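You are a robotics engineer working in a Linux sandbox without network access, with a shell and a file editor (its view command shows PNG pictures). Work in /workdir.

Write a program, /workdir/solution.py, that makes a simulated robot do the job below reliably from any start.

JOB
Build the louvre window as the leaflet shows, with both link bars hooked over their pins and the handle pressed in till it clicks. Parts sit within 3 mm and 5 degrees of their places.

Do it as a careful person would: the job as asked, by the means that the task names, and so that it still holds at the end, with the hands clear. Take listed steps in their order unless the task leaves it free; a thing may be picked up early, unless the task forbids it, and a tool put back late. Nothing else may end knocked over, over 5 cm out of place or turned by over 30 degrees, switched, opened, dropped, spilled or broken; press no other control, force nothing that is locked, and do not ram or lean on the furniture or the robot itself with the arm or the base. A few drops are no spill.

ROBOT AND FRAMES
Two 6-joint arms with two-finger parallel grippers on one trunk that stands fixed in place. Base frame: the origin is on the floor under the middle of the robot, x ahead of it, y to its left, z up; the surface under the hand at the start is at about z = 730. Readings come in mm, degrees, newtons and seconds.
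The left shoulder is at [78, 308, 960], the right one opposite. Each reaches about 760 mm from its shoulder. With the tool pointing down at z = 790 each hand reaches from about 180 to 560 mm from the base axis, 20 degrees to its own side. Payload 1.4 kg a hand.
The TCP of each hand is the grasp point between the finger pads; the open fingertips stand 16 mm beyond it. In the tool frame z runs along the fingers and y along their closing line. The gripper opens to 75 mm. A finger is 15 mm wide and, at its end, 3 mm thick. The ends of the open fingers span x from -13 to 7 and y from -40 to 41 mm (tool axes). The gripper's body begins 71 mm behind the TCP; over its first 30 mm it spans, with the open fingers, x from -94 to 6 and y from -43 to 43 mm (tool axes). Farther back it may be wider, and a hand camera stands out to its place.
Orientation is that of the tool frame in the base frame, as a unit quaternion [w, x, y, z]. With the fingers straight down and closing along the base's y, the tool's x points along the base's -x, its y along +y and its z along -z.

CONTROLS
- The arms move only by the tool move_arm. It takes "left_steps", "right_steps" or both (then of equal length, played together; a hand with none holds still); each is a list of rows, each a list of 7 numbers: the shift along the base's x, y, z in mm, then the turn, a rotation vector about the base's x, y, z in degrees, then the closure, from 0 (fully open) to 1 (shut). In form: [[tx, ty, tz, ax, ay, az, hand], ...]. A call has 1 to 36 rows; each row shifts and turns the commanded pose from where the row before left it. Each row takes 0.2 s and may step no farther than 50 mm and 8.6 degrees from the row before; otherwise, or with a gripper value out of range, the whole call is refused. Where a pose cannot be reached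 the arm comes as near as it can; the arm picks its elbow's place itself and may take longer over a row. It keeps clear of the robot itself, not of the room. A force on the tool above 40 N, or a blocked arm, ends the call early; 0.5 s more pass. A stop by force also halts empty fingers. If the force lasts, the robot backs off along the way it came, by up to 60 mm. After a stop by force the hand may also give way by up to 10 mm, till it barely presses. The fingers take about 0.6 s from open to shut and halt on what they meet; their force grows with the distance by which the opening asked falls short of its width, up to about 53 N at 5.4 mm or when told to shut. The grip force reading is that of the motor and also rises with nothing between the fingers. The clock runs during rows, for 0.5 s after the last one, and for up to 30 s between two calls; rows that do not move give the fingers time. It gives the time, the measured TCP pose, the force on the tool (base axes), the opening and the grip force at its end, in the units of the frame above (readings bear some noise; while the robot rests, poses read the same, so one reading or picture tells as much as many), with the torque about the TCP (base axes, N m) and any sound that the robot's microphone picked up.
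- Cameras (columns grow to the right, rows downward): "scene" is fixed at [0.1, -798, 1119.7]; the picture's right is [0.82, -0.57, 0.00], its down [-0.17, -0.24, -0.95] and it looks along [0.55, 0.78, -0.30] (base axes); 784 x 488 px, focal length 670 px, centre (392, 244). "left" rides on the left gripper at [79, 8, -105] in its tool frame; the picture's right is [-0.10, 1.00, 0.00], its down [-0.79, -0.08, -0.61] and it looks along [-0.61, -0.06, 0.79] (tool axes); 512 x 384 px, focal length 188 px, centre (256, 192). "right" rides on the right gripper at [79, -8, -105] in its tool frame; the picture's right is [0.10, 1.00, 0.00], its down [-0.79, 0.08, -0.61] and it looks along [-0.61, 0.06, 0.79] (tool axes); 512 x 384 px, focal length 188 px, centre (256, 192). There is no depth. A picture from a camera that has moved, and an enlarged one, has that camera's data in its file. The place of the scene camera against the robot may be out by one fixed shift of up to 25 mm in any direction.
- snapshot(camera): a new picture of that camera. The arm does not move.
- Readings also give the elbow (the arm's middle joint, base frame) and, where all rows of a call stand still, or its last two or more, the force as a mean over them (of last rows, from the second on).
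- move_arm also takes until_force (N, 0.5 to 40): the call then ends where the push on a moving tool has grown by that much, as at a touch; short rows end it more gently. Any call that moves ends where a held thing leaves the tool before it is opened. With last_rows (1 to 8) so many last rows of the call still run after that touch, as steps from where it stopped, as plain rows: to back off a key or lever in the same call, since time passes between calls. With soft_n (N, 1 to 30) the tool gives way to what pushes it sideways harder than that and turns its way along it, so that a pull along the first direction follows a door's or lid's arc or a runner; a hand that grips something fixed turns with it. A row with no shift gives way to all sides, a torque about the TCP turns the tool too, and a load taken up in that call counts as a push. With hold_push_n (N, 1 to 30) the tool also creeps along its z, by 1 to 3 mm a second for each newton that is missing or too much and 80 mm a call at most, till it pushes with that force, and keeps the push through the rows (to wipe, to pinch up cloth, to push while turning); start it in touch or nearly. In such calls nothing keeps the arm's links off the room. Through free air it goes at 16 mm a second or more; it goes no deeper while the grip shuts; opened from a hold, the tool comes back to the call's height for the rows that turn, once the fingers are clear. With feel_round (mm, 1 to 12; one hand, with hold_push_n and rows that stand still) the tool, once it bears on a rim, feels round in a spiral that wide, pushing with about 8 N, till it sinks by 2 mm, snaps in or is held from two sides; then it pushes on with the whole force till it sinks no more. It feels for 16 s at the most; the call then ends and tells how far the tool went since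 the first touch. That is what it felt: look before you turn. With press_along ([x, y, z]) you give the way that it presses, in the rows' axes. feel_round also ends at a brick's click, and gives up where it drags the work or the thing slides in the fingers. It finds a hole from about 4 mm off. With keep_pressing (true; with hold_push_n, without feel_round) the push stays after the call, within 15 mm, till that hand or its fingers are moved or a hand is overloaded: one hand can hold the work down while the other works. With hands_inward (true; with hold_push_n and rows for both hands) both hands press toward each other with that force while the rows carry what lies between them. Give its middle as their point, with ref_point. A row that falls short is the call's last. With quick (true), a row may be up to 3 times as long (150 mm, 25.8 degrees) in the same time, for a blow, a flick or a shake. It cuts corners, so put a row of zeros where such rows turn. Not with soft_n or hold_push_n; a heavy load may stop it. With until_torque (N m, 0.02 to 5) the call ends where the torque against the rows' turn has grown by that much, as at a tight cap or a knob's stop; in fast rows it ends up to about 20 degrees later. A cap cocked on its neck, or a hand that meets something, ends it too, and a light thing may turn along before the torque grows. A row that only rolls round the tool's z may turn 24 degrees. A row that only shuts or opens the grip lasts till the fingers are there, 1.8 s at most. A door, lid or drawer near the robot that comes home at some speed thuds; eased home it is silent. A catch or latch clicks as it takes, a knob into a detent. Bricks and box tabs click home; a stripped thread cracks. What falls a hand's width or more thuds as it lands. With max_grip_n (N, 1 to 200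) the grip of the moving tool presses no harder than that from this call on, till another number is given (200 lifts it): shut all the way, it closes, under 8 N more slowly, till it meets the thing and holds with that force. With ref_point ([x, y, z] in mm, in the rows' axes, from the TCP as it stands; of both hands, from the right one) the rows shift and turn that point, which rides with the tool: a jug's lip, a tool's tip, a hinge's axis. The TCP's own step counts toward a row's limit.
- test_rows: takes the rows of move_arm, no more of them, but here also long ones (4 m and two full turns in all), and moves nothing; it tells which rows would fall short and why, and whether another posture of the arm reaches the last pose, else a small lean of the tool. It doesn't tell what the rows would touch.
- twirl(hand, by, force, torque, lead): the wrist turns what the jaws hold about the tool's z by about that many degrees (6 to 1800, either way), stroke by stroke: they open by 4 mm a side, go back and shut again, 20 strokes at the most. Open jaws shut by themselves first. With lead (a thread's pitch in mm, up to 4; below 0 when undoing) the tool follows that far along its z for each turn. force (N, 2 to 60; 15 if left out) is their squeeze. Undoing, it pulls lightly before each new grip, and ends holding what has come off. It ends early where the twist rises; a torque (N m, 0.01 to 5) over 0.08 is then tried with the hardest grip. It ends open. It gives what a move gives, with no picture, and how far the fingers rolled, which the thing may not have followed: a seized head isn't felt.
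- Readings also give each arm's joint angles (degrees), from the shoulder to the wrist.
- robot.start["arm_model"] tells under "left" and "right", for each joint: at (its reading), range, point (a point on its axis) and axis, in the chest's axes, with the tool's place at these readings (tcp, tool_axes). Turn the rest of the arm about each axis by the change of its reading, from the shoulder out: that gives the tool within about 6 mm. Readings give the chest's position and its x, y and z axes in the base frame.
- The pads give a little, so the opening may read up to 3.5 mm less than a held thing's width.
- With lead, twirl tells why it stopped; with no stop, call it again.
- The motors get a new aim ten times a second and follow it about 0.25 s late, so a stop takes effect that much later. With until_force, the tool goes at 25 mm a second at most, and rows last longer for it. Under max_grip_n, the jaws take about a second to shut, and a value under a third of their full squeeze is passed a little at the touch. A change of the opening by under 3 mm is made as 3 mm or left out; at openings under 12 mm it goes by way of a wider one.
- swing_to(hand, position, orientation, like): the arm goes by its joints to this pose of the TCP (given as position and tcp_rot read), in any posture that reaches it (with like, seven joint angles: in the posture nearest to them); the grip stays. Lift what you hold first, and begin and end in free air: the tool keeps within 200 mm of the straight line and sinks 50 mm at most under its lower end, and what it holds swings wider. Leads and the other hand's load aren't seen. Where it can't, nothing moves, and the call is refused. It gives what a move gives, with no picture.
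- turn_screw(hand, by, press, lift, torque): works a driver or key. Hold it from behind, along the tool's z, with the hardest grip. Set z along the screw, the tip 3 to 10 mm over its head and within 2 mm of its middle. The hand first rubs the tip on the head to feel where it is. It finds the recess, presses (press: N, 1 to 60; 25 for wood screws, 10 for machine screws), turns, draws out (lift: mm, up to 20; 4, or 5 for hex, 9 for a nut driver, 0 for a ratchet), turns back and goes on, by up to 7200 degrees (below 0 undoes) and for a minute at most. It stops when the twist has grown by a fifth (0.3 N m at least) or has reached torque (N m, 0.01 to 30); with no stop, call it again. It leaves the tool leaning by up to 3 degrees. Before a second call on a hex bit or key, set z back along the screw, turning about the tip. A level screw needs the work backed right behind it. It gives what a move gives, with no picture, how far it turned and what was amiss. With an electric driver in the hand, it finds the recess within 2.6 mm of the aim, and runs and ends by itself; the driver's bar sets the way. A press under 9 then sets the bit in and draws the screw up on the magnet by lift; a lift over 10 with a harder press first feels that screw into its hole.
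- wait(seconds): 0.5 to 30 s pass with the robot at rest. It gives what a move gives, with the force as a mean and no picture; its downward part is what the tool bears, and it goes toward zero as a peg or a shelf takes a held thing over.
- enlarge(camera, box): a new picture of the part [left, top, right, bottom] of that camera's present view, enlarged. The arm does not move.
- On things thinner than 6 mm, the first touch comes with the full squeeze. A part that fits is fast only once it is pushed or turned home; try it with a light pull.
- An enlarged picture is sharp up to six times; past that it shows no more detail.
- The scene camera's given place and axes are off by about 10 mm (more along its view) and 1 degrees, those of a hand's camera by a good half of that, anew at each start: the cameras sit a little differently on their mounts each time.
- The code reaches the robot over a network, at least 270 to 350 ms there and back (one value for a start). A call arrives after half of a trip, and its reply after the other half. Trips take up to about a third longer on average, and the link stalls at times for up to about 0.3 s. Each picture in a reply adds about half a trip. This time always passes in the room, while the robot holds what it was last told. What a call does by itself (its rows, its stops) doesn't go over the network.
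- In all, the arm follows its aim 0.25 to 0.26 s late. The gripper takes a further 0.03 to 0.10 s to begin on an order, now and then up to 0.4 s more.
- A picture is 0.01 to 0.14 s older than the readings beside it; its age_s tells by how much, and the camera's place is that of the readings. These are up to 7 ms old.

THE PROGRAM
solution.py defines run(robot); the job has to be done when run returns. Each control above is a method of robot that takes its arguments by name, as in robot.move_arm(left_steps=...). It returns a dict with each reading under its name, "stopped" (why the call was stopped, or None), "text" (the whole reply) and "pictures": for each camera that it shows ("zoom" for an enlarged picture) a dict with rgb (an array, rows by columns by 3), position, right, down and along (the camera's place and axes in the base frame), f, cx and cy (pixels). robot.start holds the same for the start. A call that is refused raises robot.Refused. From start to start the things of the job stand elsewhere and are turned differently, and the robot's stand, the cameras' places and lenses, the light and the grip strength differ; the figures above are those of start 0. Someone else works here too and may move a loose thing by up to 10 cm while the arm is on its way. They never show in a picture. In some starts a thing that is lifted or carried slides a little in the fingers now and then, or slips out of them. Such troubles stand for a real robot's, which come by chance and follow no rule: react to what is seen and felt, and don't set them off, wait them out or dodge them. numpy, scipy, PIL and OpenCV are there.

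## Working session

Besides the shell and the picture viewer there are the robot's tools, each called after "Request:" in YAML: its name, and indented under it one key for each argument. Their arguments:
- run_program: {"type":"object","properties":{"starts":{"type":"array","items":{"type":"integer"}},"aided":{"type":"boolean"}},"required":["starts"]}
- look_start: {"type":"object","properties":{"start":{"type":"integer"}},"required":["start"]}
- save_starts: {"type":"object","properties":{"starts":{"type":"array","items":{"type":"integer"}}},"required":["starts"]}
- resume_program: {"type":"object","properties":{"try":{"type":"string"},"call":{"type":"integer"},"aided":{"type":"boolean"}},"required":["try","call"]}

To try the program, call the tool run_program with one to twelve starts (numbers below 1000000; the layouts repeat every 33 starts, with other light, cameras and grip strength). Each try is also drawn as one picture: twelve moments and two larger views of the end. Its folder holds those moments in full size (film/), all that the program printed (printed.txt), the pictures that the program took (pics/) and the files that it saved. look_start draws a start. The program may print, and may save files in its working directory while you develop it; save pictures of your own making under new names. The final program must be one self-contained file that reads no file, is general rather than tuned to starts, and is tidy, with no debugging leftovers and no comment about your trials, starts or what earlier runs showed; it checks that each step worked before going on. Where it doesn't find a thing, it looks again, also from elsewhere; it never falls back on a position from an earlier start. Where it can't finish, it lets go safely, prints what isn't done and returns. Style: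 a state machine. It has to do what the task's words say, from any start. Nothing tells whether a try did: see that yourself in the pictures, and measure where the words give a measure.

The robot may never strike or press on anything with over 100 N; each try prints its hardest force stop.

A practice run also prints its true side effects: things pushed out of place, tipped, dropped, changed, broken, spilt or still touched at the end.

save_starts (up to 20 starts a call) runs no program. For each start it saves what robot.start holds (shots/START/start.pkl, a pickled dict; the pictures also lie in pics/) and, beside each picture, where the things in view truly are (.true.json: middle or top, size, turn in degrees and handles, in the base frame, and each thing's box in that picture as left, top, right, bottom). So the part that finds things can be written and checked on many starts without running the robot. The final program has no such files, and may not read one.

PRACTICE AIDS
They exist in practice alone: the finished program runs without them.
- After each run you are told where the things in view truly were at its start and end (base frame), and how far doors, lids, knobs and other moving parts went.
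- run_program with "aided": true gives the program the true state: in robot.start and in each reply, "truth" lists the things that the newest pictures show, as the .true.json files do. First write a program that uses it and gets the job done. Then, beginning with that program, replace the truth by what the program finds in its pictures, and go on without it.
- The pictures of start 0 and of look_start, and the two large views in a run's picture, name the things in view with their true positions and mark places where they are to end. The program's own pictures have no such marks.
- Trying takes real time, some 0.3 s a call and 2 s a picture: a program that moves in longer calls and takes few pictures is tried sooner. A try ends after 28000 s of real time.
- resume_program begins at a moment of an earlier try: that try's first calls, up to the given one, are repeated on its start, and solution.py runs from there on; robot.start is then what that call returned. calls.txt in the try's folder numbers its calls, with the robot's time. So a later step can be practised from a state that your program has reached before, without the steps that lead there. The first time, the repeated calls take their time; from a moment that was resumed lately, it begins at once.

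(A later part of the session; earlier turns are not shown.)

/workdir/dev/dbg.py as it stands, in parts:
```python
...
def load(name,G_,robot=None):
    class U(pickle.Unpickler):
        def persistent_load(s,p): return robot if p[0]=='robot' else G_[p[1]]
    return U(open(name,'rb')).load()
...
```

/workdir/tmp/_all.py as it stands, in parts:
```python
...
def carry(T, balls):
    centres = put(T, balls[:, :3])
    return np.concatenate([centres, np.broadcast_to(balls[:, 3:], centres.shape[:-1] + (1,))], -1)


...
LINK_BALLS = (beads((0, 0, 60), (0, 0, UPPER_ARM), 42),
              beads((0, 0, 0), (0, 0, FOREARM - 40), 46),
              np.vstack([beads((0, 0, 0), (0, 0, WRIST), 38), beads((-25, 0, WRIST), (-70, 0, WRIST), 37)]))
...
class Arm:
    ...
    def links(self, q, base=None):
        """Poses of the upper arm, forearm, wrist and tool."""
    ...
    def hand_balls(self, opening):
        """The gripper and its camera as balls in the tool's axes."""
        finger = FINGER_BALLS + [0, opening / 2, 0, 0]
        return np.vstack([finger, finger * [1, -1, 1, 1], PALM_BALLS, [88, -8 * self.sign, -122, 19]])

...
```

```bash
cd /workdir && cat src/d_vision.py src/e_motion.py
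```

```text
# ---------------------------------------------------------------- fitting models to pictures

CAMERA_DOUBT = np.array([1.0, 1.0, 1.0, 0.2, 0.2, 0.2])


def sample(image, pixels):
    flat = pixels.astype(np.float32).reshape(len(pixels), -1, 2)
    values = cv2.remap(image, flat[..., 0], flat[..., 1], cv2.INTER_LINEAR, borderMode=cv2.BORDER_REPLICATE)
    return values.reshape(pixels.shape[:-1] + image.shape[2:])


class View:
    """A hand camera's picture, with the camera's pose and the depth at which the robot blocks each pixel."""

    def __init__(self, picture, arm, balls):
        self.arm, self.motors, self.rgb = arm, arm.motors, picture["rgb"]
        self.f, self.c = picture["f"], np.array([picture["cx"], picture["cy"]]) - 0.5
        self.T = arm.camera(self.motors)
        self.blocked = np.full(self.rgb.shape[:2], 9999, np.uint16)
        centres, radii = put(inv(self.T), balls[:, :3]), balls[:, 3] * 1.05 + 1
        ahead = (centres[:, 2] > 5) & (norm(centres) > 1.3 * radii)
        centres, radii = centres[ahead], radii[ahead]
        widths = radii / np.sqrt(1 - (radii / norm(centres)) ** 2)
        rims = put(heading(centres, [1, 0, 0]), rod("z", (0, 0), [(0, 1)], 12)) * widths[:, None, None]
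        rims += centres[:, None]
        corners = np.clip(rims[..., :2] / np.maximum(rims[..., 2:], 2) * self.f + self.c, -9000, 9000)
        depths = norm(centres) - radii
        for k in np.argsort(-depths):
            cv2.fillConvexPoly(self.blocked, corners[k].round().astype(np.int32), int(depths[k]))

    @property
    def eye(self):
        return self.T[:3, 3]

    @property
    def image(self):
        return self.rgb.astype(np.float32)

    def pixels(self, points):
        local = (points - self.eye) @ self.T[:3, :3]
        return local[..., :2] / np.maximum(local[..., 2:], 1) * self.f + self.c

    def probe(self, image, poses, points):
        """The image's values at the points of a thing, for each of its poses; NaN outside the picture."""
        lens = np.array([[self.f, 0, self.c[0], 0], [0, self.f, self.c[1], 0], [0, 0, 1, 0]]) @ inv(self.T)
        points, values = np.c_[points, np.ones(len(points))].T.astype(np.float32), []
        for k in range(0, len(poses), 2000):
            x, y, z = np.swapaxes(lens @ poses[k:k + 2000], 0, 1).astype(np.float32) @ points
            z = np.maximum(z, 1)
            values.append(cv2.remap(image, x / z, y / z, cv2.INTER_LINEAR, borderValue=(np.nan,) * 4))
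        return np.concatenate(values)

    def unblocked(self, image):
        """The image with NaN where the robot is in the way."""
        image = image.astype(np.float32)
        image[self.blocked < 9999] = np.nan
        return image

    def rays(self, pixels):
        return unit(np.concatenate([(pixels - self.c) / self.f, np.ones(pixels.shape[:-1] + (1,))], -1)
                    @ self.T[:3, :3].T)

    def shows(self, points, pixels=None):
        """Which points lie in the picture and are not behind the robot."""
        pixels = self.pixels(points) if pixels is None else pixels
        inside = ((pixels > 2) & (pixels < np.array(self.blocked.shape[::-1]) - 3)).all(-1)
        inside &= (points - self.eye) @ self.T[:3, 2] > 20
        index = np.where(inside[..., None], pixels, 0).round().astype(int)
        return inside & (self.blocked[index[..., 1], index[..., 0]] > norm(points - self.eye))


class Outline:
    """The edge points of a thing that a view should show, and where it does show edges near them."""

    def __init__(self, view, thing, others=()):
        shape, T = thing.shape, thing.T
        index, rim = shape.seen(put(inv(T), view.eye))
        points = put(T, shape.points[index])
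        keep = view.shows(points)
        for other in others:
            if other is not thing and keep.any():
                offset, rays = other.centre - view.eye, unit(points - view.eye)
                near = keep & (offset @ offset - (rays @ offset) ** 2 < other.shape.radius ** 2)
                keep[near] = ~other.shape.hides(put(inv(other.T), view.eye), put(inv(other.T), points[near]))
        self.view, self.thing, self.index, self.rim = view, thing, index[keep], rim[keep]
        self.project()

    def project(self):
        view, shape, T = self.view, self.thing.shape, self.thing.T
        self.points = put(T, shape.points[self.index])
        self.pixels = view.pixels(self.points)
        along = view.pixels(self.points + shape.tangents[self.index] @ T[:3, :3].T) - self.pixels
        outward = view.pixels(self.points + unit(shape.normals[self.index].sum(1)) @ T[:3, :3].T) - self.pixels
        self.normals = unit(along)[:, ::-1] * [-1, 1]
        self.normals *= np.where(np.sum(outward * self.normals, 1) < 0, -1, 1)[:, None]
        self.scale = view.f / np.maximum((self.points - view.eye) @ view.T[:3, 2], 20)
        self.length = norm(along) * shape.length[self.index]

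    def search(self, image, reach):
        """Finds the best edge within reach (mm) across each point: its offset in pixels and its strength."""
        self.reach = reach = max(1.5, reach * np.median(self.scale))
        step = max(0.5, reach / 16)
        offsets = np.arange(-np.ceil(reach / step) - 2, np.ceil(reach / step) + 3) * step
        along = self.normals[:, ::-1] * [-1, 1] * np.clip(self.length, 1, 9)[:, None] / 3
        across = self.pixels[:, None] + offsets[:, None] * self.normals[:, None]
        profile = sum(sample(image, across + k * along[:, None]) for k in (-1, 0, 1)) / 3
        slope = norm(profile[:, 2:] - profile[:, :-2]) * (4.6 / np.sqrt(profile.mean((1, 2)) + 4))[:, None]
        slope[:, 1:-1] = slope[:, 1:-1] / 2 + (slope[:, 2:] + slope[:, :-2]) / 4
        a, b, c = slope[:, :-2], slope[:, 1:-1], slope[:, 2:]
        merit = ((b >= a) & (b > c) & (b > 2.5)) * np.minimum(b, 25) ** 0.7 * np.exp(-(offsets[2:-2] / reach) ** 2)
        best = np.arange(len(merit)), merit.argmax(1)
        a, b, c = a[best], b[best], c[best]
        self.offset = offsets[2:-2][best[1]] + step / 2 * np.clip((a - c) / np.minimum(a - 2 * b + c, -1e-6), -1, 1)
        self.strength = np.where(merit[best] > 0, np.minimum(b / 12, 1), 0)

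    def equations(self):
        """Normal equations for a nudge of the thing about the base's origin."""
        view = self.view
        local = (self.points - view.eye) @ view.T[:3, :3]
        pull = np.c_[self.normals, -np.sum(self.normals * local[:, :2], 1) / local[:, 2]] @ view.T[:3, :3].T
        J = np.c_[pull, np.radians(np.cross(self.points, pull))] * self.scale[:, None]
        share = np.minimum(self.length / self.scale / 10, 1) / (0.4 ** 2 + (0.25 * self.scale) ** 2)
        weight = share * self.strength / (1 + (self.offset / (0.4 * self.reach)) ** 2) ** 2
        return J.T @ (J * weight[:, None]), J.T @ (weight * self.offset)

    def rater(self, width):
        """A function that rates poses near the thing's by the contrast across these edges, width pixels a side."""
        view, shape = self.view, self.thing.shape
        image = view.unblocked(np.sqrt(cv2.GaussianBlur(view.image, (0, 0), 0.6 * width) + 4))
        across = np.c_[self.normals, 0 * self.scale] @ view.T[:3, :3].T @ self.thing.T[:3, :3]
        across *= width / self.scale[:, None]
        points = np.vstack([shape.points[self.index] + across, shape.points[self.index] - across])
        weights = np.minimum(self.length / 3, self.length / self.scale) * np.where(self.rim, 1, 0.6)

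        def rate(poses):
            one, two = np.split(view.probe(image, poses, points), 2, axis=1)
            contrast = np.nan_to_num(np.einsum("pnc,pnc->pn", one - two, one - two))
            return contrast / (contrast + 2.0) @ weights

        return rate

    def support(self):
        """The length of outline (mm) that has an edge right on it, and the whole length."""
        length = self.length / self.scale * np.where(self.rim, 1, 0.5)
        on = np.exp(-self.offset ** 2 / (0.8 ** 2 + (0.5 * self.scale) ** 2)) * np.minimum(2 * self.strength, 1)
        return np.array([length @ on, length.sum()])


def about_origin(point):
    """Maps a nudge about a point to the same nudge about the base's origin."""
    A = np.eye(6)
    A[:3, 3:] = np.radians(np.cross(point, np.eye(3))).T
    return A


class Belief:
    """Where a view or thing is thought to be, and how surely: doubts are along the axes given (or the base's).

    With an anchor, the belief rides along with that view, as a held part does with its hand's camera.
    """

    def __init__(self, item, doubt, axes=np.eye(3), anchor=None):
        self.item, self.anchor = item, anchor
        self.pivot = item.shape.centre if isinstance(item, Thing) else np.zeros(3)
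        self.guess = (inv(anchor.T) if anchor else np.eye(4)) @ item.T @ shift(*self.pivot)
        axes = np.kron(np.eye(2), axes)
        self.weight = axes @ np.diag(1 / np.square(doubt)) @ axes.T

    @property
    def point(self):
        return put(self.item.T, self.pivot)

    def miss(self):
        return gap(self.item.T @ shift(*self.pivot), self.anchor.T @ self.guess if self.anchor else self.guess)


def adjust(views, things, beliefs, reaches, others=()):
    """Moves the views and things that have a belief till the things' edges lie on those in the pictures.

    Returns the outlines as they end. The others only hide things.
    """
    slot = {id(belief.item): slice(6 * k, 6 * k + 6) for k, belief in enumerate(beliefs)}
    images, outlines = {id(view): view.image for view in views}, []
    for k, reach in enumerate([*reaches, reaches[-1]]):
        if k % 2 == 0:
            outlines = [Outline(view, thing, [*things, *others]) for view in views for thing in things]
            outlines = [outline for outline in outlines if len(outline.index) > 3]
        for outline in outlines:
            outline.project()
            outline.search(images[id(outline.view)], reach)
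        if k == len(reaches) or not beliefs:
            break
        levers = {id(belief.item): about_origin(belief.point) for belief in beliefs}
        H, g = np.zeros((6 * len(beliefs),) * 2), np.zeros(6 * len(beliefs))
        for belief in beliefs:
            J = np.zeros((6, len(g)))
            J[:, slot[id(belief.item)]] = np.eye(6)
            if id(belief.anchor) in slot:
                J[:, slot[id(belief.anchor)]] = -about_origin(-belief.point) @ levers[id(belief.anchor)]
            H, g = H + J.T @ belief.weight @ J, g - J.T @ belief.weight @ belief.miss()
        for outline in outlines:
            J = np.zeros((6, len(g)))
            for item, sign in ((outline.thing, 1), (outline.view, -1)):
                if id(item) in slot:
                    J[:, slot[id(item)]] = sign * levers[id(item)]
            A, b = outline.equations()
            H, g = H + J.T @ A @ J, g + J.T @ b
        step = np.linalg.solve(H, g)
        for belief in beliefs:
            belief.item.T = nudge(belief.item.T, step[slot[id(belief.item)]], belief.point)
    return outlines


def support(outlines, thing=None):
    """The share of a thing's outline that the pictures bear out, and the length (mm) they bear out."""
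    on, whole = sum((o.support() for o in outlines if thing in (None, o.thing)), np.zeros(2))
    return on / max(whole, 20), on


def hunt(score, views, shape, seeds, reach, doubt, random, rounds=20, width=40, keep=8):
    """Improves the seed poses by ever smaller random nudges; returns the poses and their scores, best first.

    A nudge moves the shape by about reach mm as the views see it, and by no more than the doubt.
    """
    corners = block(*np.c_[shape.boxes[:, 0].min(0), shape.boxes[:, 1].max(0)])
    moved = put(nudge(seeds[:, None], np.eye(7, 6, -1), put(seeds, shape.centre)[:, None]), corners)
    H = np.diag(1 / np.square(doubt))
    for view in views:
        rays = moved - view.eye
        J = ((unit(rays[:, 1:]) - unit(rays[:, :1])) * norm(rays[:, :1])[..., None]).reshape(len(seeds), 6, -1)
        H = H + J @ np.swapaxes(J, 1, 2) / (8 * len(views) * reach ** 2)
    best, merits, spreads = seeds, score(seeds), np.swapaxes(np.linalg.cholesky(np.linalg.inv(H)), 1, 2)
    for k in range(rounds):
        steps = random.normal(size=(len(best), width, 6)) @ spreads * 0.2 ** (k / rounds)
        steps *= random.uniform(0.15, 1, (len(best), width, 1))
        trials = nudge(best[:, None], steps, put(best, shape.centre)[:, None])
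        scores = score(trials.reshape(-1, 4, 4)).reshape(len(best), width)
        rows, picks = np.arange(len(best)), scores.argmax(1)
        best = np.where((scores[rows, picks] > merits)[:, None, None], trials[rows, picks], best)
        merits = np.maximum(merits, scores[rows, picks])
        order = np.argsort(-merits)[:max(keep, int(0.87 * len(best)))]
        best, merits, spreads = best[order], merits[order], spreads[order]
    return best, merits


def distinct(poses, scores, count, apart, lever=100.0):
    """The best poses, each at least so far from the better ones; a turn counts as its way at this lever."""
    order = np.argsort(-scores)[:200 * count]
    poses = poses[order]
    marks = np.c_[poses[:, :3, 3], poses[:, :3, :3].reshape(-1, 9) * lever / np.sqrt(2)]
    free, chosen = np.ones(len(poses), bool), []
    while free.any() and len(chosen) < count:
        chosen.append(free.argmax())
        free &= norm(marks - marks[chosen[-1]]) > apart
    return poses[chosen]


# ---------------------------------------------------------------- calibration

class Calibration:
    """Finds the arms' errors and the frame's place from all sightings of the frame and of the fingers."""

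    DOUBT = np.r_[1, 0.4, 0.6, 2.5, 2, 2.8, 0.4, 0.6, 9, 2.5, 2.5, 0.45, 0.45, 3.5, 3.5, 6, 0.35, 0.35, 0.35]
    USUAL = np.array([20.0, 25, 100, 50, 90, 0])
    SCATTER = np.array([0.7, 0.7, 0.7, 0.12, 0.12, 0.12])

    def __init__(self, arms):
        self.arms, self.frame = arms, None
        self.sightings = {arm: [] for arm in arms}

    def add(self, outline, of_frame=True):
        """Notes where a camera stood, in the axes of the thing that it saw."""
        view, thing = outline.view, outline.thing
        A, b = outline.equations()
        lever = about_origin(view.eye) @ np.kron(np.eye(2), thing.T[:3, :3])
        H, g = lever.T @ A @ lever, -lever.T @ b
        soften = np.linalg.inv(np.eye(6) + H * (self.SCATTER * (1 if of_frame else 0.4)) ** 2)
        H = soften @ H + np.diag([1e-3] * 3 + [1e-2] * 3)
        seen = nudge(inv(thing.T) @ view.T, np.linalg.solve(H, soften @ g))
        self.sightings[view.arm].append([view.motors, seen, np.linalg.cholesky((H + H.T) / 2).T, of_frame, None])

    def frame_moved(self):
        """Keeps the earlier sightings true: they saw the frame where it stood then."""
        for sighting in itertools.chain(*self.sightings.values()):
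            if sighting[4] is None:
                sighting[4] = self.frame.T

    def misses(self, x):
        """Weighted misses for each row of x: both arms' errors, then the frame's nudge.
< truncated lines 290-298 >
...append(gap(usual, arm.fk(self.USUAL, arm.drawn_base)) * [0.3, 0.17, 0.3, 0, 0, 0])
            if self.sightings[arm]:
                motors, seen, weights, of_frame, earlier = zip(*self.sightings[arm])
                moved = np.array([T is not None for T in earlier])[:, None, None]
                stood = np.where(moved, [np.eye(4) if T is None else T for T in earlier], frames)
                cameras = np.where(np.array(of_frame)[:, None, None],
                                   inv(stood) @ arm.camera(np.array(motors), errors), arm.mount(errors))
                out.append(np.einsum("nij,xnj->xni", weights, gap(cameras, np.array(seen))))
        return np.concatenate(out, 1)

    def solve(self):
        prior = np.diag(1 / np.r_[self.DOUBT, self.DOUBT, 200, 200, 50] ** 2)
        for _ in range(3):
            x = np.concatenate([arm.errors for arm in self.arms] + [np.zeros(3)])
            misses = self.misses(x + 0.001 * np.eye(42, 41, -1))
            trust = (1 + np.sum(misses[0] ** 2, 1, keepdims=True) / 25) ** -0.5
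            J, r = ((misses[1:] - misses[0]) * trust).reshape(41, -1).T / 0.001, (misses[0] * trust).ravel()
            x -= np.linalg.solve(J.T @ J + prior, J.T @ r + prior @ x)
            for k, arm in enumerate(self.arms):
                arm.errors = x[19 * k:19 * k + 19]
            self.frame.T = nudge(self.frame.T, x[38:] @ np.eye(6)[[0, 1, 5]])
        self.cov, self.chi = np.linalg.inv(J.T @ J + prior), np.sum(misses[0] ** 2, 1)  #DEV


# ---------------------------------------------------------------- moving and looking

ROW_MM, ROW_DEGREES = 38.0, 7.0
CEILING = 1300.0
JOINT_COST = np.array([1.3, 1.3, 1.1, 1.0, 1.0, 0.9])
PLATFORM = Shape([block((-150, 150), (-420, 420), (0, 165))], 400)


def between(balls, others):
    """The least distance from each set of balls to the other balls."""
    flat = balls.reshape(-1, 4)
    low, high = (others[:, :3] - others[:, 3:]).min(0), (others[:, :3] + others[:, 3:]).max(0)
    near = np.maximum(low - flat[:, :3], flat[:, :3] - high).max(1) < flat[:, 3] + 60
    room = np.full(len(flat), 60.0)
    if near.any():
        room[near] = (cdist(flat[near, :3], others[:, :3]) - others[:, 3]).min(1) - flat[near, 3]
    return room.reshape(balls.shape[:-1]).min(-1)


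def fill(path, step):
    """The joint path with points put in, so that no joint moves by more than step between two."""
    legs = [np.linspace(a, b, int(np.abs(b - a).max() / step) + 2)[1:] for a, b in zip(path[:-1], path[1:])]
    return np.vstack([path[0], *legs])


class Body:
    """The robot as a whole: takes pictures, and moves the arms clear of the things that it knows of."""

    def __init__(self, robot):
        self.robot = robot
        self.left, self.right = self.arms = [Arm(side, robot.start) for side in ("left", "right")]
        self.calibration = Calibration(self.arms)
        self.things = [Thing(PLATFORM, shift(0, 0, TABLE))]
        self.random = np.random.default_rng(0)
        self.heard = ""

    def other(self, arm):
        return self.right if arm is self.left else self.left

    # -- room

    def balls(self, arm, q=None, opening=None, load=True):
        """The arm as balls, with the part that it holds."""
        q = arm.q if q is None else q
        balls = arm.balls(q, arm.opening if opening is None else opening)
        if load and arm.held:
            balls = np.concatenate([balls, carry(arm.fk(q) @ arm.grip, arm.held.shape.balls)], -2)
        return balls

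    def clearance(self, balls, skip=()):
        """The least distance from each set of balls to the table and the things on it."""
        room = np.minimum(balls[..., 2] - balls[..., 3] - TABLE, CEILING - balls[..., 2] - balls[..., 3]).min(-1)
        for thing in self.things:
            if thing not in skip:
                room = np.minimum(room, thing.clearance(balls))
        return room

    def room(self, arm, q, others, opening=None):
        """Clearance of the arm at these joint angles; the other arm counts as 12 mm thicker than it is."""
        balls = self.balls(arm, q, opening)
        return np.minimum(self.clearance(balls), between(balls, others) - 12)

    def route(self, arm, goal, others, opening=None, margin=14.0):
        """A short, free joint path to the goal, or None: a road map whose edges are checked when needed."""
        ends = np.array([arm.q, goal])
        ends_room = self.room(arm, ends, others, opening)
        if ends_room[1] < 0:
            return None

        def is_free(a, b):
            q = fill([a, b], 2.0)
            tools = arm.fk(np.vstack([q, ends]))[:, :3, 3]
            needed = np.minimum((ends_room - 2 + 0.25 * cdist(tools[:-2], tools[-2:])).min(1), margin)
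            return all((self.room(arm, q[k::3], others, opening) >= needed[k::3]).all() for k in range(min(3, len(q))))

        if is_free(*ends):
            return ends
        tools = arm.fk(ends)
        lifts = [shift(0, 0, h) @ tools for h in (40, 90, 150)] + [tools @ shift(0, 0, -h) for h in (50, 110)]
        mix = self.random.uniform(-0.1, 1.1, (500, 6))
        strays = ends[0] + mix * (ends[1] - ends[0]) + self.random.normal(0, 14, (500, 6))
        nodes = np.vstack([arm.ik(np.vstack(lifts)), strays])
        nodes = nodes[arm.room(nodes) > 2][:260]
        nodes = np.vstack([ends, nodes[self.room(arm, nodes, others, opening) > margin][:90]])
        cost, checked = cdist(nodes * JOINT_COST, nodes * JOINT_COST) + 10, set()
        for _ in range(250):
            lengths, before = dijkstra(cost, indices=0, return_predecessors=True)
            if np.isinf(lengths[1]):
                break
            chain = [1]
            while chain[0]:
                chain.insert(0, before[chain[0]])
            for edge in zip(chain[:-1], chain[1:]):
                if edge not in checked and not is_free(*nodes[list(edge)]):
                    cost[edge] = cost[edge[::-1]] = np.inf
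                    break
                checked.add(edge)
            else:
                return nodes[chain]
        return None

    # -- moving

    @staticmethod
    def pace(arm, path, speed):
        """The joint path cut into rows of at most speed mm, eased in and out."""
        q = fill(path, 1.0)
        tools = arm.fk(q)
        steps = gap(tools[1:], tools[:-1])
        spin = np.maximum(norm(steps[:, 3:]), np.abs(np.diff(q, axis=0)).max(1))
        way = np.r_[0, np.cumsum(np.maximum(norm(steps[:, :3]) / speed, spin / min(ROW_DEGREES, speed / 2)) + 1e-9)]
        count = int(np.ceil(way[-1] + 0.9))
        strides = np.r_[0.55, np.ones(count - 2), 0.55] if count > 2 else np.ones(count)
        marks = np.cumsum(strides) / strides.sum() * way[-1]
        return np.stack([np.interp(marks, way, column) for column in q.T], -1)

    def call(self, method, **arguments):
        reply = getattr(self.robot, method)(**arguments)
        if "left_position" in reply:
            for arm in self.arms:
                arm.read(reply)
        self.heard += " ".join(re.findall("click", reply["text"]))
        return reply

    def send(self, aims, rest=0):
        """Plays the arms' motor aims, a row for each; tells whether all rows were run."""
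        rows = {}
        for arm, series in aims.items():
            tools, rows[arm] = arm.fk(np.vstack([arm.aim, series]), arm.drawn_base), []
            for step in gap(tools[1:], tools[:-1]):
                parts = int(max(norm(step[:3]) / 49.5, norm(step[3:]) / 8.5)) + 1
                rows[arm] += [[*map(float, step / parts), arm.closure]] * parts
            arm.aim = series[-1]
        count = max(map(len, rows.values())) + rest
        for arm in rows:
            rows[arm] += [[0.0] * 6 + [arm.closure]] * (count - len(rows[arm]))
        for k in range(0, count, 36):
            if self.call("move_arm", **{arm.side + "_steps": rows[arm][k:k + 36] for arm in rows})["stopped"]:
                for arm in rows:
                    arm.aim = arm.motors.copy()
                return False
        return True

    def follow(self, plans, rest=0, free=True):
        """Moves the arms through rows of true joint angles; each aim leads its joint by that joint's friction."""
        aims, before = {}, {arm: arm.motors for arm in plans}
        for arm, rows in plans.items():
            motors, aim, aims[arm] = arm.motors, arm.aim, []
            for q in rows:
                goal, band = q - arm.deflection(q), arm.friction(q)
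                moves = np.abs(goal - motors) > 0.04
                aim = np.where(moves, goal + band * np.sign(goal - motors), aim)
                motors = np.where(moves, goal, motors)
                aims[arm].append(aim)
        done = self.send({arm: np.array(series) for arm, series in aims.items()}, rest)
        for arm in plans if free else ():
            lead, band = arm.aim - arm.motors, arm.friction(arm.q)
            way = np.sign(aims[arm][-1] - plans[arm][-1] + arm.deflection(plans[arm][-1]))
            trailing = done & ((arm.motors - before[arm]) * way > 0.15)
            arm.aim = arm.motors + np.where(trailing, band * way, np.clip(lead, -band, band))
        dbg.moved(self, plans, done)  #DEV
        return done

    def travel(self, goals, openings=None):
        """Takes one or both arms to joint goals through free air, together where they stay clear of each other."""
        openings = {arm: max(arm.opening, FULL_OPENING * (1 - arm.closure)) for arm in goals}
        for _ in range(3):
            for order in itertools.permutations(goals):
                plans, at = {}, {}
                for arm in order:
                    other = self.other(arm)
                    path = self.route(arm, goals[arm], self.balls(other, at.get(other)), openings[arm])
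                    if path is None:
                        break
                    plans[arm], at[arm] = self.pace(arm, path, ROW_MM), goals[arm]
                else:
                    break
            else:
                raise Setback("there is no free way for the arms")
            if not (self.follow(plans) if self.keep_apart(plans) else all(self.follow({a: plans[a]}) for a in plans)):
                raise Setback("an arm was stopped on its way")
            goals = {arm: q for arm, q in goals.items() if np.abs(arm.q - q).max() > 4}
            if not goals:
                return
        raise Setback("an arm does not get where it should")

    def keep_apart(self, plans):
        if len(plans) < 2:
            return True
        count = max(map(len, plans.values()))
        one, two = (self.balls(arm, rows[np.minimum(np.arange(count), len(rows) - 1)]) for arm, rows in plans.items())
        return min(between(a, b) for a, b in zip(one, two)) > 30

    def line(self, arm, start, goal):
        """Joint angles along the straight way between two tool poses, or None."""
        step = gap(goal, start)
        count = int(max(norm(step[:3]) / 6, norm(step[3:]) / 3)) + 2
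        q = arm.ik(nudge(start, np.linspace(0, 1, count)[:, None] * step), margin=-0.5)
        return None if np.isnan(q).any() else q

    def glide(self, arm, *goals, speed=15.0, rest=0, free=True):
        """Moves the tool along straight lines through the poses."""
        lines = [self.line(arm, a, b) for a, b in zip((arm.tool, *goals), goals)]
        if any(line is None for line in lines):
            raise Setback(f"the {arm.side} hand can't go straight to where it should")
        if not self.follow({arm: self.pace(arm, np.vstack(lines), speed)}, rest, free):
            raise Setback(f"the {arm.side} hand was stopped")

    def settle(self, arm, goal, within=1.0, speed=15.0):
        """Glides to a pose in free air and takes out what friction leaves of the error."""
        for _ in range(4):
            self.glide(arm, goal, speed=speed)
            if norm(gap(arm.tool, goal) * [1, 1, 1, 1, 1, 1]) < within:
                return

    def set_fingers(self, arm, opening):
        arm.closure = float(np.clip(1 - opening / FULL_OPENING, 0, 1))
        self.send({arm: arm.aim[None]})

    # -- looking

    def look(self, arm, points=None, margin=12.0):
        """A picture from a hand's camera: its whole view, or the part that holds the points, with a margin (mm)."""
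        if points is None:
            picture = self.call("snapshot", camera=arm.side)["pictures"][arm.side]
        else:
            whole = self.robot.start["pictures"][arm.side]
            size, local = np.array(whole["rgb"].shape[1::-1]), put(inv(arm.camera(arm.motors)), points)
            depth = np.maximum(local[:, 2:], 30)
            pixels, rim = local[:, :2] / depth * whole["f"] + [whole["cx"], whole["cy"]], margin * whole["f"] / depth
            low, high = np.clip([(pixels - rim).min(0), (pixels + rim).max(0)], 0, size)
            span = size * np.clip(((high - low) / size).max(), 1 / 6, 1)
            corner = np.clip((low + high - span) / 2, 0, size - span)
            box = [int(edge) for edge in np.r_[corner, corner + span].round()]
            picture = self.call("enlarge", camera=arm.side, box=box)["pictures"]["zoom"]
        view = View(picture, arm, np.vstack([self.balls(each, load=False) for each in self.arms]))
        dbg.seen(view)  #DEV
        return view

    def vantage(self, arm, points, distances, cost, others, skip=()):
        """Joint angles from which the arm's camera has a free sight of the points, or None.

        cost(directions, q) rates the directions from the points to the camera; a degree of travel counts 1.
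        """
        count, target = 16000, points.mean(0)
        rise = np.arcsin(self.random.uniform(0.45, 1, count))
        azimuth, roll = self.random.uniform(-np.pi, np.pi, (2, count))
        directions = np.c_[np.cos(rise) * np.cos(azimuth), np.cos(rise) * np.sin(azimuth), np.sin(rise)]
        eyes = target + directions * self.random.uniform(*distances, (count, 1))
        rays = np.c_[self.random.uniform(-0.4, 0.4, count), self.random.uniform(-0.55, -0.25, count), np.ones(count)]
        cameras = heading(-directions, np.c_[np.cos(roll), np.sin(roll), 0 * roll], eyes) @ inv(heading(rays, [1, 0, 0]))
        q = arm.ik(cameras @ inv(arm.mount()), margin=5)
        directions, eyes, cameras, q = (each[np.isfinite(q[:, 0])] for each in (directions, eyes, cameras, q))
        local = put(inv(cameras), points)
        u, v = np.abs(local[..., 0] / local[..., 2]), local[..., 1] / local[..., 2]
        lost = np.maximum(np.maximum(u - 1.25, -0.95 - v), v + 0.1 - 0.3 * np.maximum(u - 0.35, 0))
        costs = norm((q - arm.q) * JOINT_COST) + cost(directions, q) + 1500 * np.clip(lost, 0, 0.3).mean(1)
        for batch in np.array_split(np.argsort(costs)[:600], 15):
            for k in batch[self.room(arm, q[batch], others) > 20] if len(batch) else ():
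                sight = beads(target + 45 * directions[k], eyes[k], 4, 8)
                if self.clearance(sight, skip) > 0 and between(sight, others) > 15:
                    return q[k]
        return None
```

```bash
cd /workdir && cat src/f_scene.py probe2.py dev/dbg.py dev/mock.py build.py dev/S.py
```

```text
# ---------------------------------------------------------------- finding things

WORKPLACE = np.array([400.0, 50.0, TABLE + 30])
CLUTTER = Shape([block((150, 900), (-900, 900), (0, 125)), block((520, 900), (-900, 900), (0, 190)),
                 block((590, 900), (-900, 900), (0, 270))], 900)


class Scene(Body):
    """Finds the frame and the parts, and keeps track of them."""

    def __init__(self, robot):
        super().__init__(robot)
        self.frame, self.clutter = None, Thing(CLUTTER, shift(0, 0, TABLE))
        self.things.append(self.clutter)

    def visit(self, wishes, variety=0.0):
        """Takes arms to where they see points from about a direction: {arm: (points, direction, distances)}."""
        goals = {}
        for arm, (points, direction, distances) in wishes.items():
            earlier = np.array([arm.q] + [sighting[0] for sighting in self.calibration.sightings[arm]])

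            def cost(directions, q):
                novelty = np.minimum(cdist(q, earlier).min(1), 85)
                return 220 * norm(directions - unit(direction)) - variety * novelty

            other = self.other(arm)
            others = np.vstack([self.balls(other, goals.get(other))] if other in goals or other not in wishes
                               else [self.balls(other, np.array([0.0, 0, 90, 80, 90, 0]))])
            goals[arm] = self.vantage(arm, points, distances, cost, others, skip=[self.clutter])
            if goals[arm] is None:
                raise Setback(f"the {arm.side} hand finds no place to look from")
        self.travel(goals)

    def match_frame(self, view, seeds):
        """The frame as one picture shows it, allowing for a camera that is some degrees off; sets the view's pose."""
        light = view.unblocked(np.log(cv2.GaussianBlur(view.image[..., 2], (0, 0), 1.2) + 12))

        def score(poses):
            bright, dark = np.split(view.probe(light, poses, FRAME_MARKS), 2, axis=1)
            contrast = np.clip(np.nan_to_num(bright - dark), -0.2, 0.35 * FRAME_WEIGHTS ** 0.7) @ FRAME_WEIGHTS ** 0.7
            tilt = np.degrees(norm(poses[:, :2, 2]))
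            sunk = put(inv(poses), view.eye)[:, 2] - (view.eye[2] - TABLE)
            return contrast - (tilt / 5) ** 2 - (sunk / 20) ** 2

        poses, scores = seeds, score(seeds)
        for count, reach in ((150, 14), (30, 7)):
            poses = distinct(poses, scores, count, reach)
            poses, scores = hunt(score, [view], FRAME, poses, reach, [40, 40, 30, 8, 8, 8], self.random, keep=20)
        trials = []
        for T in distinct(poses, scores, 3, 15):
            rate = Outline(view, Thing(FRAME, T)).rater(1.3)
            poses, scores = hunt(lambda poses: 10 * score(poses) + rate(poses), [view], FRAME, np.array([T] * 12),
                                 6, [20, 20, 20, 4, 4, 4], self.random, width=20, keep=4)
            trials.append((scores[0], poses[0]))
        T = max(trials, key=lambda trial: trial[0])[1]
        level = shift(*T[:2, 3], TABLE) @ turn("z", gap(T, np.eye(4))[5])
        view.T = level @ inv(T) @ view.T
        adjust([view], [Thing(FRAME, level)], [Belief(view, [15, 15, 15, 3, 3, 3])], (2, 2, 2, 1.5))
        dbg.log("match", [int(t[0]) for t in trials])  #DEV
        return level

    def find_frame(self, view):
        """Looks for the frame anywhere in front of the robot; the brass bush tells which way round it lies."""
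        x, y, yaw = grid(np.arange(-180, 181, 12), np.arange(-240, 241, 12), np.arange(0, 180, 5))
        frame = Thing(FRAME, self.match_frame(view, shift(WORKPLACE[0] + x, WORKPLACE[1] + y, TABLE) @ turn("z", yaw)))
        share, length = support(adjust([view], [frame], [], (2,)))
        spots = [put(frame.T @ turn("z", yaw), rod("z", BUSH, [(FRAME_TOP + 5, 5)], 8)) for yaw in (0, 180)]
        colours = [sample(view.image, view.pixels(spot)).mean(0) + 5 for spot in spots]
        brass = [np.log(green / blue) for _, green, blue in colours]
        dbg.log("frame", share, length, brass, frame.T[:3, 3])  #DEV
        if share < 0.66 or length < 1100 or abs(brass[0] - brass[1]) < 0.3 or not view.shows(np.array(spots)).all():
            return None
        return frame.T @ turn("z", 180 * int(brass[1] > brass[0]))

    def sight_frame(self, view, rough=False):
        """Sets a view's pose by the frame and calibrates with it; tells whether the frame was seen well."""
        start = view.T
        if rough:
            slips = self.random.normal(size=(6000, 6)) * [15, 15, 12, 4, 4, 4]
            seen = self.match_frame(view, nudge(self.frame.T, slips, view.eye))
            view.T = self.frame.T @ inv(seen) @ view.T
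        others = [thing for thing in self.things if thing is not self.clutter]
        others += [arm.held for arm in self.arms if arm.held]
        outlines = adjust([view], [self.frame], [Belief(view, 3 * CAMERA_DOUBT)], (3, 2, 2, 1.5, 1.5), others)
        share, length = support(outlines)
        dbg.log("sight", view.arm.side, view.n, "%.2f %d" % (share, length), gap(view.T, start))  #DEV
        if share < 0.64 or length < 400:
            view.T = start
            return False
        self.calibration.add(outlines[0])
        self.calibration.solve()
        return True



    def sight_fingers(self, arm):
        """Finds how the camera sits on the hand from a picture of the open fingers."""
        tips = Thing(fingertips(arm.opening), np.eye(4))
        view = self.look(arm, put(arm.tool, np.vstack(tips.shape.solids)))
        view.T, view.blocked[:] = arm.mount(), 9999
        rate = Outline(view, tips).rater(1.5)
        poses, _ = hunt(rate, [view], tips.shape, np.array([tips.T] * 10), 2.5, [3, 3, 4, 0.4, 0.4, 0.4], self.random)
        view.T = inv(poses[0]) @ view.T
        outlines = adjust([view], [tips], [Belief(view, [2, 2, 2, 0.3, 0.3, 0.3])], (1, 1, 0.7, 0.7))
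        dbg.log("fingers", arm.side, support(outlines), gap(view.T, arm.mount()))  #DEV
        if support(outlines)[0] > 0.7:
            self.calibration.add(outlines[0], of_frame=False)
            self.calibration.solve()
def run(robot):
    dbg.G=globals(); dbg.begin(robot); S=Scene(robot); L,R=S.arms; truth={}
    def note(r):
        for t in r.get('truth',[]): truth[t['name'],tuple(t['centre'])]=t
    note(robot.start); call=S.call
    def call2(m,**k): r=call(m,**k); note(r); return r
    S.call=call2
    try:
        P=WORKPLACE+block((-170,170),(-200,200),[0])
        S.visit({R:(P,(-.1,-.45,.87),(380,460)),L:(P,(-.1,.45,.87),(380,460))})
        V={a:S.look(a) for a in(R,L)}
        for a in (R,L,R,L):
            V[a].T=V[a].T_read; T=S.find_frame(V[a])
            if T is not None: break
        S.frame=S.calibration.frame=Thing(FRAME,T); S.things.append(S.frame)
        for a in V: V[a].T=V[a].T_read; S.sight_frame(V[a],True)
        P=put(S.frame.T,block((-140,140),(-140,140),[44]))
        for k,(dr,dl) in enumerate((((.1,-.65,.75),(.1,.65,.75)),((-.45,-.3,.85),(-.35,.6,.7)),((0,-.2,1),(0,.2,1)))):
            S.visit({R:(P,dr,(300,400)),L:(P,dl,(300,400))},2.0)
            for a in V: v=S.look(a); S.sight_frame(v,True) or S.sight_frame(v,True)
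            if k==0:
                for a in V: S.sight_fingers(a)
        dbg.log(S.calibration.chi,L.errors,R.errors,gap(S.frame.T,np.eye(4)),[t for t in truth.values() if 'frame' in t['name']])
        near,far,left=block((160,480),(-550,-40),[745]),block((440,780),(-520,-60),[745]),block((260,620),(110,470),[800])
        for k,(p,d) in enumerate(((near,(0,.4,.9)),(near,(-.15,-.55,.8)),(near,(.2,0,1)),(far,(-.1,.35,.9)),(far,(-.1,-.55,.8)),(far,(-.55,0,.8)))):
            w={R:(p,d,(330,420))}
            if k<3: w[L]=(left,((-.1,-.35,.9),(-.1,.55,.8),(-.45,.1,.9))[k],(300,400))
            S.visit(w)
            for a in w: v=S.look(a,w[a][0]); v.tag=a.side
    finally:
        del S.call; dbg.save('data.pkl',(S,dbg.VIEWS,list(truth.values())))
import numpy as np, cv2, pickle, sys, os, time
def draw(view,outlines=(),scale=2,gam=0.7,mask=False,text=None):
    im=(255*(view.rgb/255.)**gam).astype('uint8')
    if mask: im[view.blocked<9999]=(im[view.blocked<9999]*.6+[90,0,0]).astype('uint8')
    im=cv2.resize(im,None,fx=scale,fy=scale,interpolation=cv2.INTER_CUBIC)
    for o in outlines:
        if o.view is not view: continue
        good=np.exp(-o.offset**2/(0.8**2+(0.5*o.scale)**2))*np.minimum(2*o.strength,1)>.4 if hasattr(o,'offset') else np.ones(len(o.pixels),bool)
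        for p,g in zip((o.pixels+.5)*scale-.5,good): cv2.circle(im,tuple(int(round(a*16)) for a in p),int(8+4*scale),(0,255,0) if g else (255,0,255),-1,cv2.LINE_AA,4)
    if text: cv2.putText(im,text,(4,14),0,.45,(255,255,0),1,cv2.LINE_AA)
    return im
def show(ims,cols,path='/workdir/tmp/s1.png'):
    H=max(i.shape[0] for i in ims);W=max(i.shape[1] for i in ims); S=np.zeros((H*((len(ims)+cols-1)//cols),W*cols,3),'uint8')
    for k,i in enumerate(ims): S[(k//cols)*H:(k//cols)*H+i.shape[0],(k%cols)*W:(k%cols)*W+i.shape[1]]=i
    cv2.imwrite(path,S[...,::-1])
VIEWS=[]; T0=time.time(); LIVE=False
def begin(robot):
    global LIVE; LIVE=True
    np.set_printoptions(suppress=True,linewidth=220,precision=1)
    sys.stdout=open('out.txt','w',buffering=1)
def log(*a):
    print('[%4d]'%(time.time()-T0),*a)
def seen(view):
    view.n=len(VIEWS); view.T_read=view.T.copy(); VIEWS.append(view)
def moved(body,plans,done):
    if LIVE:
        for arm,rows in plans.items():
            g=arm.fk(rows[-1]); log('   move',arm.side,len(rows),'to',g[:3,3],'err',arm.tool[:3,3]-g[:3,3],'dq',arm.q-rows[-1],'F',arm.force,'w',arm.opening,'' if done else 'STOPPED')
def save(name,obj):
    import __main__,types
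    class P(pickle.Pickler):
        def persistent_id(s,o):
            if type(o).__name__=='Robot' or type(o).__name__=='Mock': return ('robot',)
            if isinstance(o,type) and o.__name__ in G and G[o.__name__] is o: return ('g',o.__name__)
            if type(o).__name__=='Shape':
                for k,v in G.items():
                    if v is o: return ('g',k)
            return None
    P(open(name,'wb')).dump(obj)
def load(name,G_,robot=None):
    class U(pickle.Unpickler):
        def persistent_load(s,p): return robot if p[0]=='robot' else G_[p[1]]
    return U(open(name,'rb')).load()
G={}
"""Kinematic stand-in for the robot: checks calls, returns the start's pictures."""
import pickle,numpy as np,copy
from scipy.spatial.transform import Rotation
class Mock:
    class Refused(Exception): pass
    def __init__(s,G,k):
        s.G=G; s.start=pickle.load(open(f'/workdir/shots/{k}/start.pkl','rb')); s.A={d:G['Arm'](d,s.start) for d in('left','right')}
        s.T={d:s.A[d].tool for d in s.A}; s.w={d:75. for d in s.A}; s.t=0; s.n=0
    def reply(s,**k):
        r=dict(stopped=None,text='',time=s.t,**k); s.n+=1
        for d,a in s.A.items():
            T=s.T[d]; q=a.ik(T,-99); r[d+'_position']=T[:3,3].round(1); r[d+'_tcp_rot']=np.roll(Rotation.from_matrix(T[:3,:3]).as_quat(),1).round(3)
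            r[d+'_joint angles']=np.insert(q,2,0).round(1); r[d+'_width']=s.w[d]; r[d+'_contact_force']=[0,0,0]
        return r
    def move_arm(s,**k):
        for d in s.A:
            rows=k.get(d+'_steps')
            if rows:
                assert len(rows)<=36; n=len(rows)
                for r in rows:
                    assert np.linalg.norm(r[:3])<=50 and np.linalg.norm(r[3:6])<=8.6 and 0<=r[6]<=1,r
                    s.T[d]=s.G['nudge'](s.T[d],r[:6]); s.w[d]=75*(1-r[6])
        s.t+=n*.2+.9; return s.reply()
    def snapshot(s,camera): s.t+=.6; return s.reply(pictures={camera:s.start['pictures'][camera]})
    def enlarge(s,camera,box): s.t+=.6; return dict(text='',stopped=None,pictures={'zoom':s.start['pictures'][camera]})
"""python build.py [final] [extra.py]: concatenates src/*.py into solution.py (dev lines end with #DEV)."""
import sys,glob
def text(final=False,extra=()):
    s=''.join(open(f).read() for f in sorted(glob.glob('/workdir/src/[a-z]_*.py')))
    if final: s=''.join(l for l in s.splitlines(True) if not l.rstrip().endswith('#DEV'))
    else: s='import sys; sys.path.insert(0,"/workdir/dev"); import dbg\n'+s
    return s.rstrip()+'\n'+''.join('\n\n'+open(f).read() for f in extra)
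if __name__=='__main__':
    open('/workdir/solution.py','w').write(text('final' in sys.argv,[a for a in sys.argv[1:] if a.endswith('.py')]))
import sys; sys.path.insert(0,'/workdir')
import build as _b
exec(compile(_b.text(),'/workdir/tmp/_all.py','exec'),globals()); open('/workdir/tmp/_all.py','w').write(_b.text())
np.set_printoptions(suppress=True,linewidth=200,precision=2)
```

```bash
cd /workdir && tail -25 runs/015_start37/out.txt; tail -12 runs/015_start37/calls.txt | cut -c1-400; ls runs/015_start37 runs/015_start37/film; sed -n 28,45p src/e_motion.py
```

```text
[  53] match [901]
[  53] sight right 2 0.81 2372 [ 2.5 -3.9 -0.5 -1.   0.  -0. ]
[  57] match [917]
[  57] sight left 3 0.79 2240 [-4.6  7.5 -2.8  0.3  0.1  0.8]
[  62] fingers right (np.float64(0.8669692491248542), np.float64(72.6249190651841)) [-2.1 -1.5 -2.5  0.  -0.1 -0.1]
[  65] fingers left (np.float64(0.8962885358871867), np.float64(76.00833950364094)) [-1.1  0.7  0.7 -0.1 -0.3  0. ]
[  79]    move right 18 to [160.4 138.8 971.6] err [ 5.7 -0.5 -1. ] dq [-1.2 -0.  -0.9  1.3 -1.9  0.6] F [-2.2  4.7  0.5] w 75.0 
[  79]    move left 10 to [248.2 291.7 980.1] err [-1.3 -0.   0.1] dq [-0.6 -0.4  0.1  0.2 -0.6  0.2] F [-0.1  0.6  0.9] w 75.0 
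[  83] match [945]
[  83] sight right 6 0.82 2582 [-0.7  1.5 -5.7 -0.5 -0.2  0.5]
[  86] match [807]
[  87] sight left 7 0.74 2107 [-0.3  0.1  2.4  0.1 -1.1 -0.1]
[  96]    move left 14 to [223.  298.5 983.2] err [-0.4  0.5 -2. ] dq [-0.1  0.4  0.2 -0.1 -0.  -0.4] F [-1.4 -1.6 -1.7] w 75.0 
[ 100]    move right 7 to [ 231.8  158.5 1020.5] err [-0.2 -0.  -2.3] dq [ 0.2  0.5 -0.1  0.2  0.6  0.4] F [-0.8 -3.4 -2.1] w 75.0 
[ 103] match [933]
[ 103] sight right 8 0.80 2492 [-1.3 -0.6  0.   0.2 -0.1  0.1]
[ 109] match [866]
[ 109] sight left 9 0.74 2082 [-0.8 -2.4  1.8  0.2  0.2 -0.2]
[ 109] [ 0.3  7.  17.4  3.   5.2  3.8  0.4  1.6  5.2  0.2  1.5  1.5] [ 0.5 -0.1 -0.1 -0.6  2.5 -1.4  0.  -0.1 -5.2 -0.5 -1.7 -0.1 -0.2  0.1 -3.8 -4.3  0.1  0.1  0.2] [-0.5  0.6  0.2  2.9 -2.1  0.8  0.4 -0.5 12.4  0.3 -2.5 -0.5 -0.8  0.8  2.7 -7.   0.4  0.1  0.1] [349.  149.  730.   -0.   -0.  -91.8] [{'name': 'louvre frame', 'centre': [350.0, 145.0, 761.0], 'size': [300.0, 306.0, 62.0], 'yaw': -92.0, 'tilt': 0, 'foot_top_z': [730.0, 792.0]}]
[ 113]    move right 10 to [ 284.6 -168.3  962.7] err [ -2.8 205.5  34. ] dq [ 13.6  17.1 -33.2  -5.4  -3.6  -2.9] F [0.2 3.2 0.6] w 75.0 
[ 113]    move left 5 to [229.2 290.4 970.3] err [-2.8  2.   6.3] dq [ 1.4  7.8 -6.3  5.8  3.6  4.9] F [0.6 1.4 0.1] w 75.0 
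[ 116]    move right 7 to [ 284.6 -168.3  962.7] err [  5.8 153.5  24.7] dq [ 10.3  12.5 -24.5  -4.1  -2.7  -2.3] F [-0.8 -0.3  0.3] w 75.0 
[ 116]    move left 3 to [229.2 290.4 970.3] err [-2.7  2.   6.2] dq [ 1.4  7.8 -6.3  5.8  3.6  4.9] F [-0.1  0.6  0.4] w 75.0 
[ 119]    move right 6 to [ 284.6 -168.3  962.7] err [  9.6 107.   18.1] dq [  7.    8.7 -17.5  -2.5  -2.2  -1.7] F [-0.8 -0.6 -0.3] w 75.0 
[ 119]    move left 3 to [229.2 290.4 970.3] err [-2.7  2.   6.2] dq [ 1.4  7.8 -6.3  5.8  3.6  4.9] F [0.3 0.8 0.8] w 75.0 
7 17.9 s enlarge
8 18.7 s enlarge
9 23.7 s move_arm
10 24.1 s snapshot
11 25.4 s snapshot
12 30.0 s move_arm
13 32.3 s move_arm
14 32.6 s snapshot
15 33.8 s snapshot
16 36.5 s move_arm
17 37.9 s move_arm
18 39.2 s move_arm
runs/015_start37:
calls.txt
data.pkl
film
film.png
out.txt
pics
printed.txt
solution.py

runs/015_start37/film:
00_0s.png
01_5s.png
02_5s.png
03_15s.png
04_15s.png
05_24s.png
06_24s.png
07_30s.png
08_30s.png
09_37s.png
10_37s.png
11_39s.png
            if sighting[4] is None:
                sighting[4] = self.frame.T

    def misses(self, x):
        """Weighted misses for each row of x: both arms' errors, then the frame's nudge.

        Besides the sightings it counts that the fingertips usually lie within some mm of where they are read.
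        """
        frames = nudge(self.frame.T, x[:, 38:] @ np.eye(6)[[0, 1, 5]])[:, None]
        out = []
        for k, arm in enumerate(self.arms):
            errors = x[:, None, 19 * k:19 * k + 19]
            usual = arm.fk(self.USUAL + arm.deflection(self.USUAL, errors), arm.base(errors))
            out.append(gap(usual, arm.fk(self.USUAL, arm.drawn_base)) * [0.3, 0.17, 0.3, 0, 0, 0])
            if self.sightings[arm]:
                motors, seen, weights, of_frame, earlier = zip(*self.sightings[arm])
                moved = np.array([T is not None for T in earlier])[:, None, None]
                stood = np.where(moved, [np.eye(4) if T is None else T for T in earlier], frames)
```

View /workdir/start0/pics/000_scene.png

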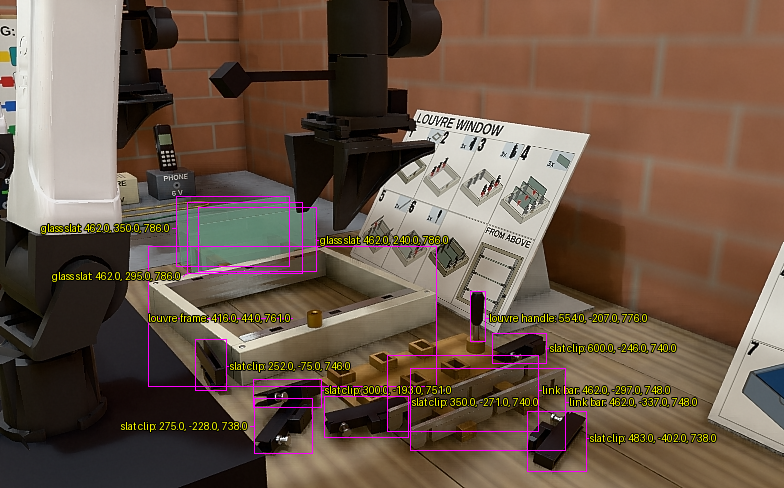

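```bash
cd /workdir && cat > tmp/t37.py <<'E'
import sys; sys.path.insert(0,'dev')
from S import *; import S as SS
S,V,tr=dbg.load('runs/015_start37/data.pkl',vars(SS))
L,R=S.arms
for v in V[-4:]: print(v.arm.side,v.motors)
print(L.motors,R.motors)
qr=V[8].motors; ql=V[9].motors
# distance by readings (drawn)
def bl(a,q,base):
    *links,tool=a.links(q,base)
    return np.concatenate([carry(tool,a.hand_balls(75))]+[carry(T,b) for T,b in zip(links,LINK_BALLS)],-2)
for qr in (V[8].motors,R.motors):
  for ql in (V[9].motors,L.motors):
    A=bl(L,ql,L.drawn_base);B=bl(R,qr,R.drawn_base)
    D=cdist(A[:,:3],B[:,:3])-A[:,3:]-B[:,3]
    i,j=np.unravel_index(D.argmin(),D.shape); print(D.min(),A[i],B[j],i,j,len(A))
E
python tmp/t37.py
```

```text
right [ 96.77  20.57 100.4   31.6  132.04 -92.69]
left [ -9.14 -54.59 143.01  53.36  60.83 -72.11]
right [ 84.6   31.87  63.1   65.81 117.98 -99.5 ]
left [-10.41 -29.69 125.94  67.73  78.42   6.18]
[-12.   -42.51 135.2   58.41  72.51  -1.18] [ 68.84  12.02  99.63  72.81 120.9  -96.52]
27.825255557142114 [ 222.13  243.66 1040.7     4.5 ] [ 219.33  209.   1037.81    2.58] 118 75 174
23.105527686715913 [ 204.81  239.32 1031.16    4.5 ] [ 207.25  209.21 1035.9     2.97] 118 82 174
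148.05408806812176 [ 217.52  245.09 1055.98    4.5 ] [ 200.38   62.64 1104.46   37.  ] 120 173 174
147.10850714478073 [ 196.63  241.52 1044.77    4.5 ] [ 200.38   62.64 1104.46   37.  ] 120 173 174
```

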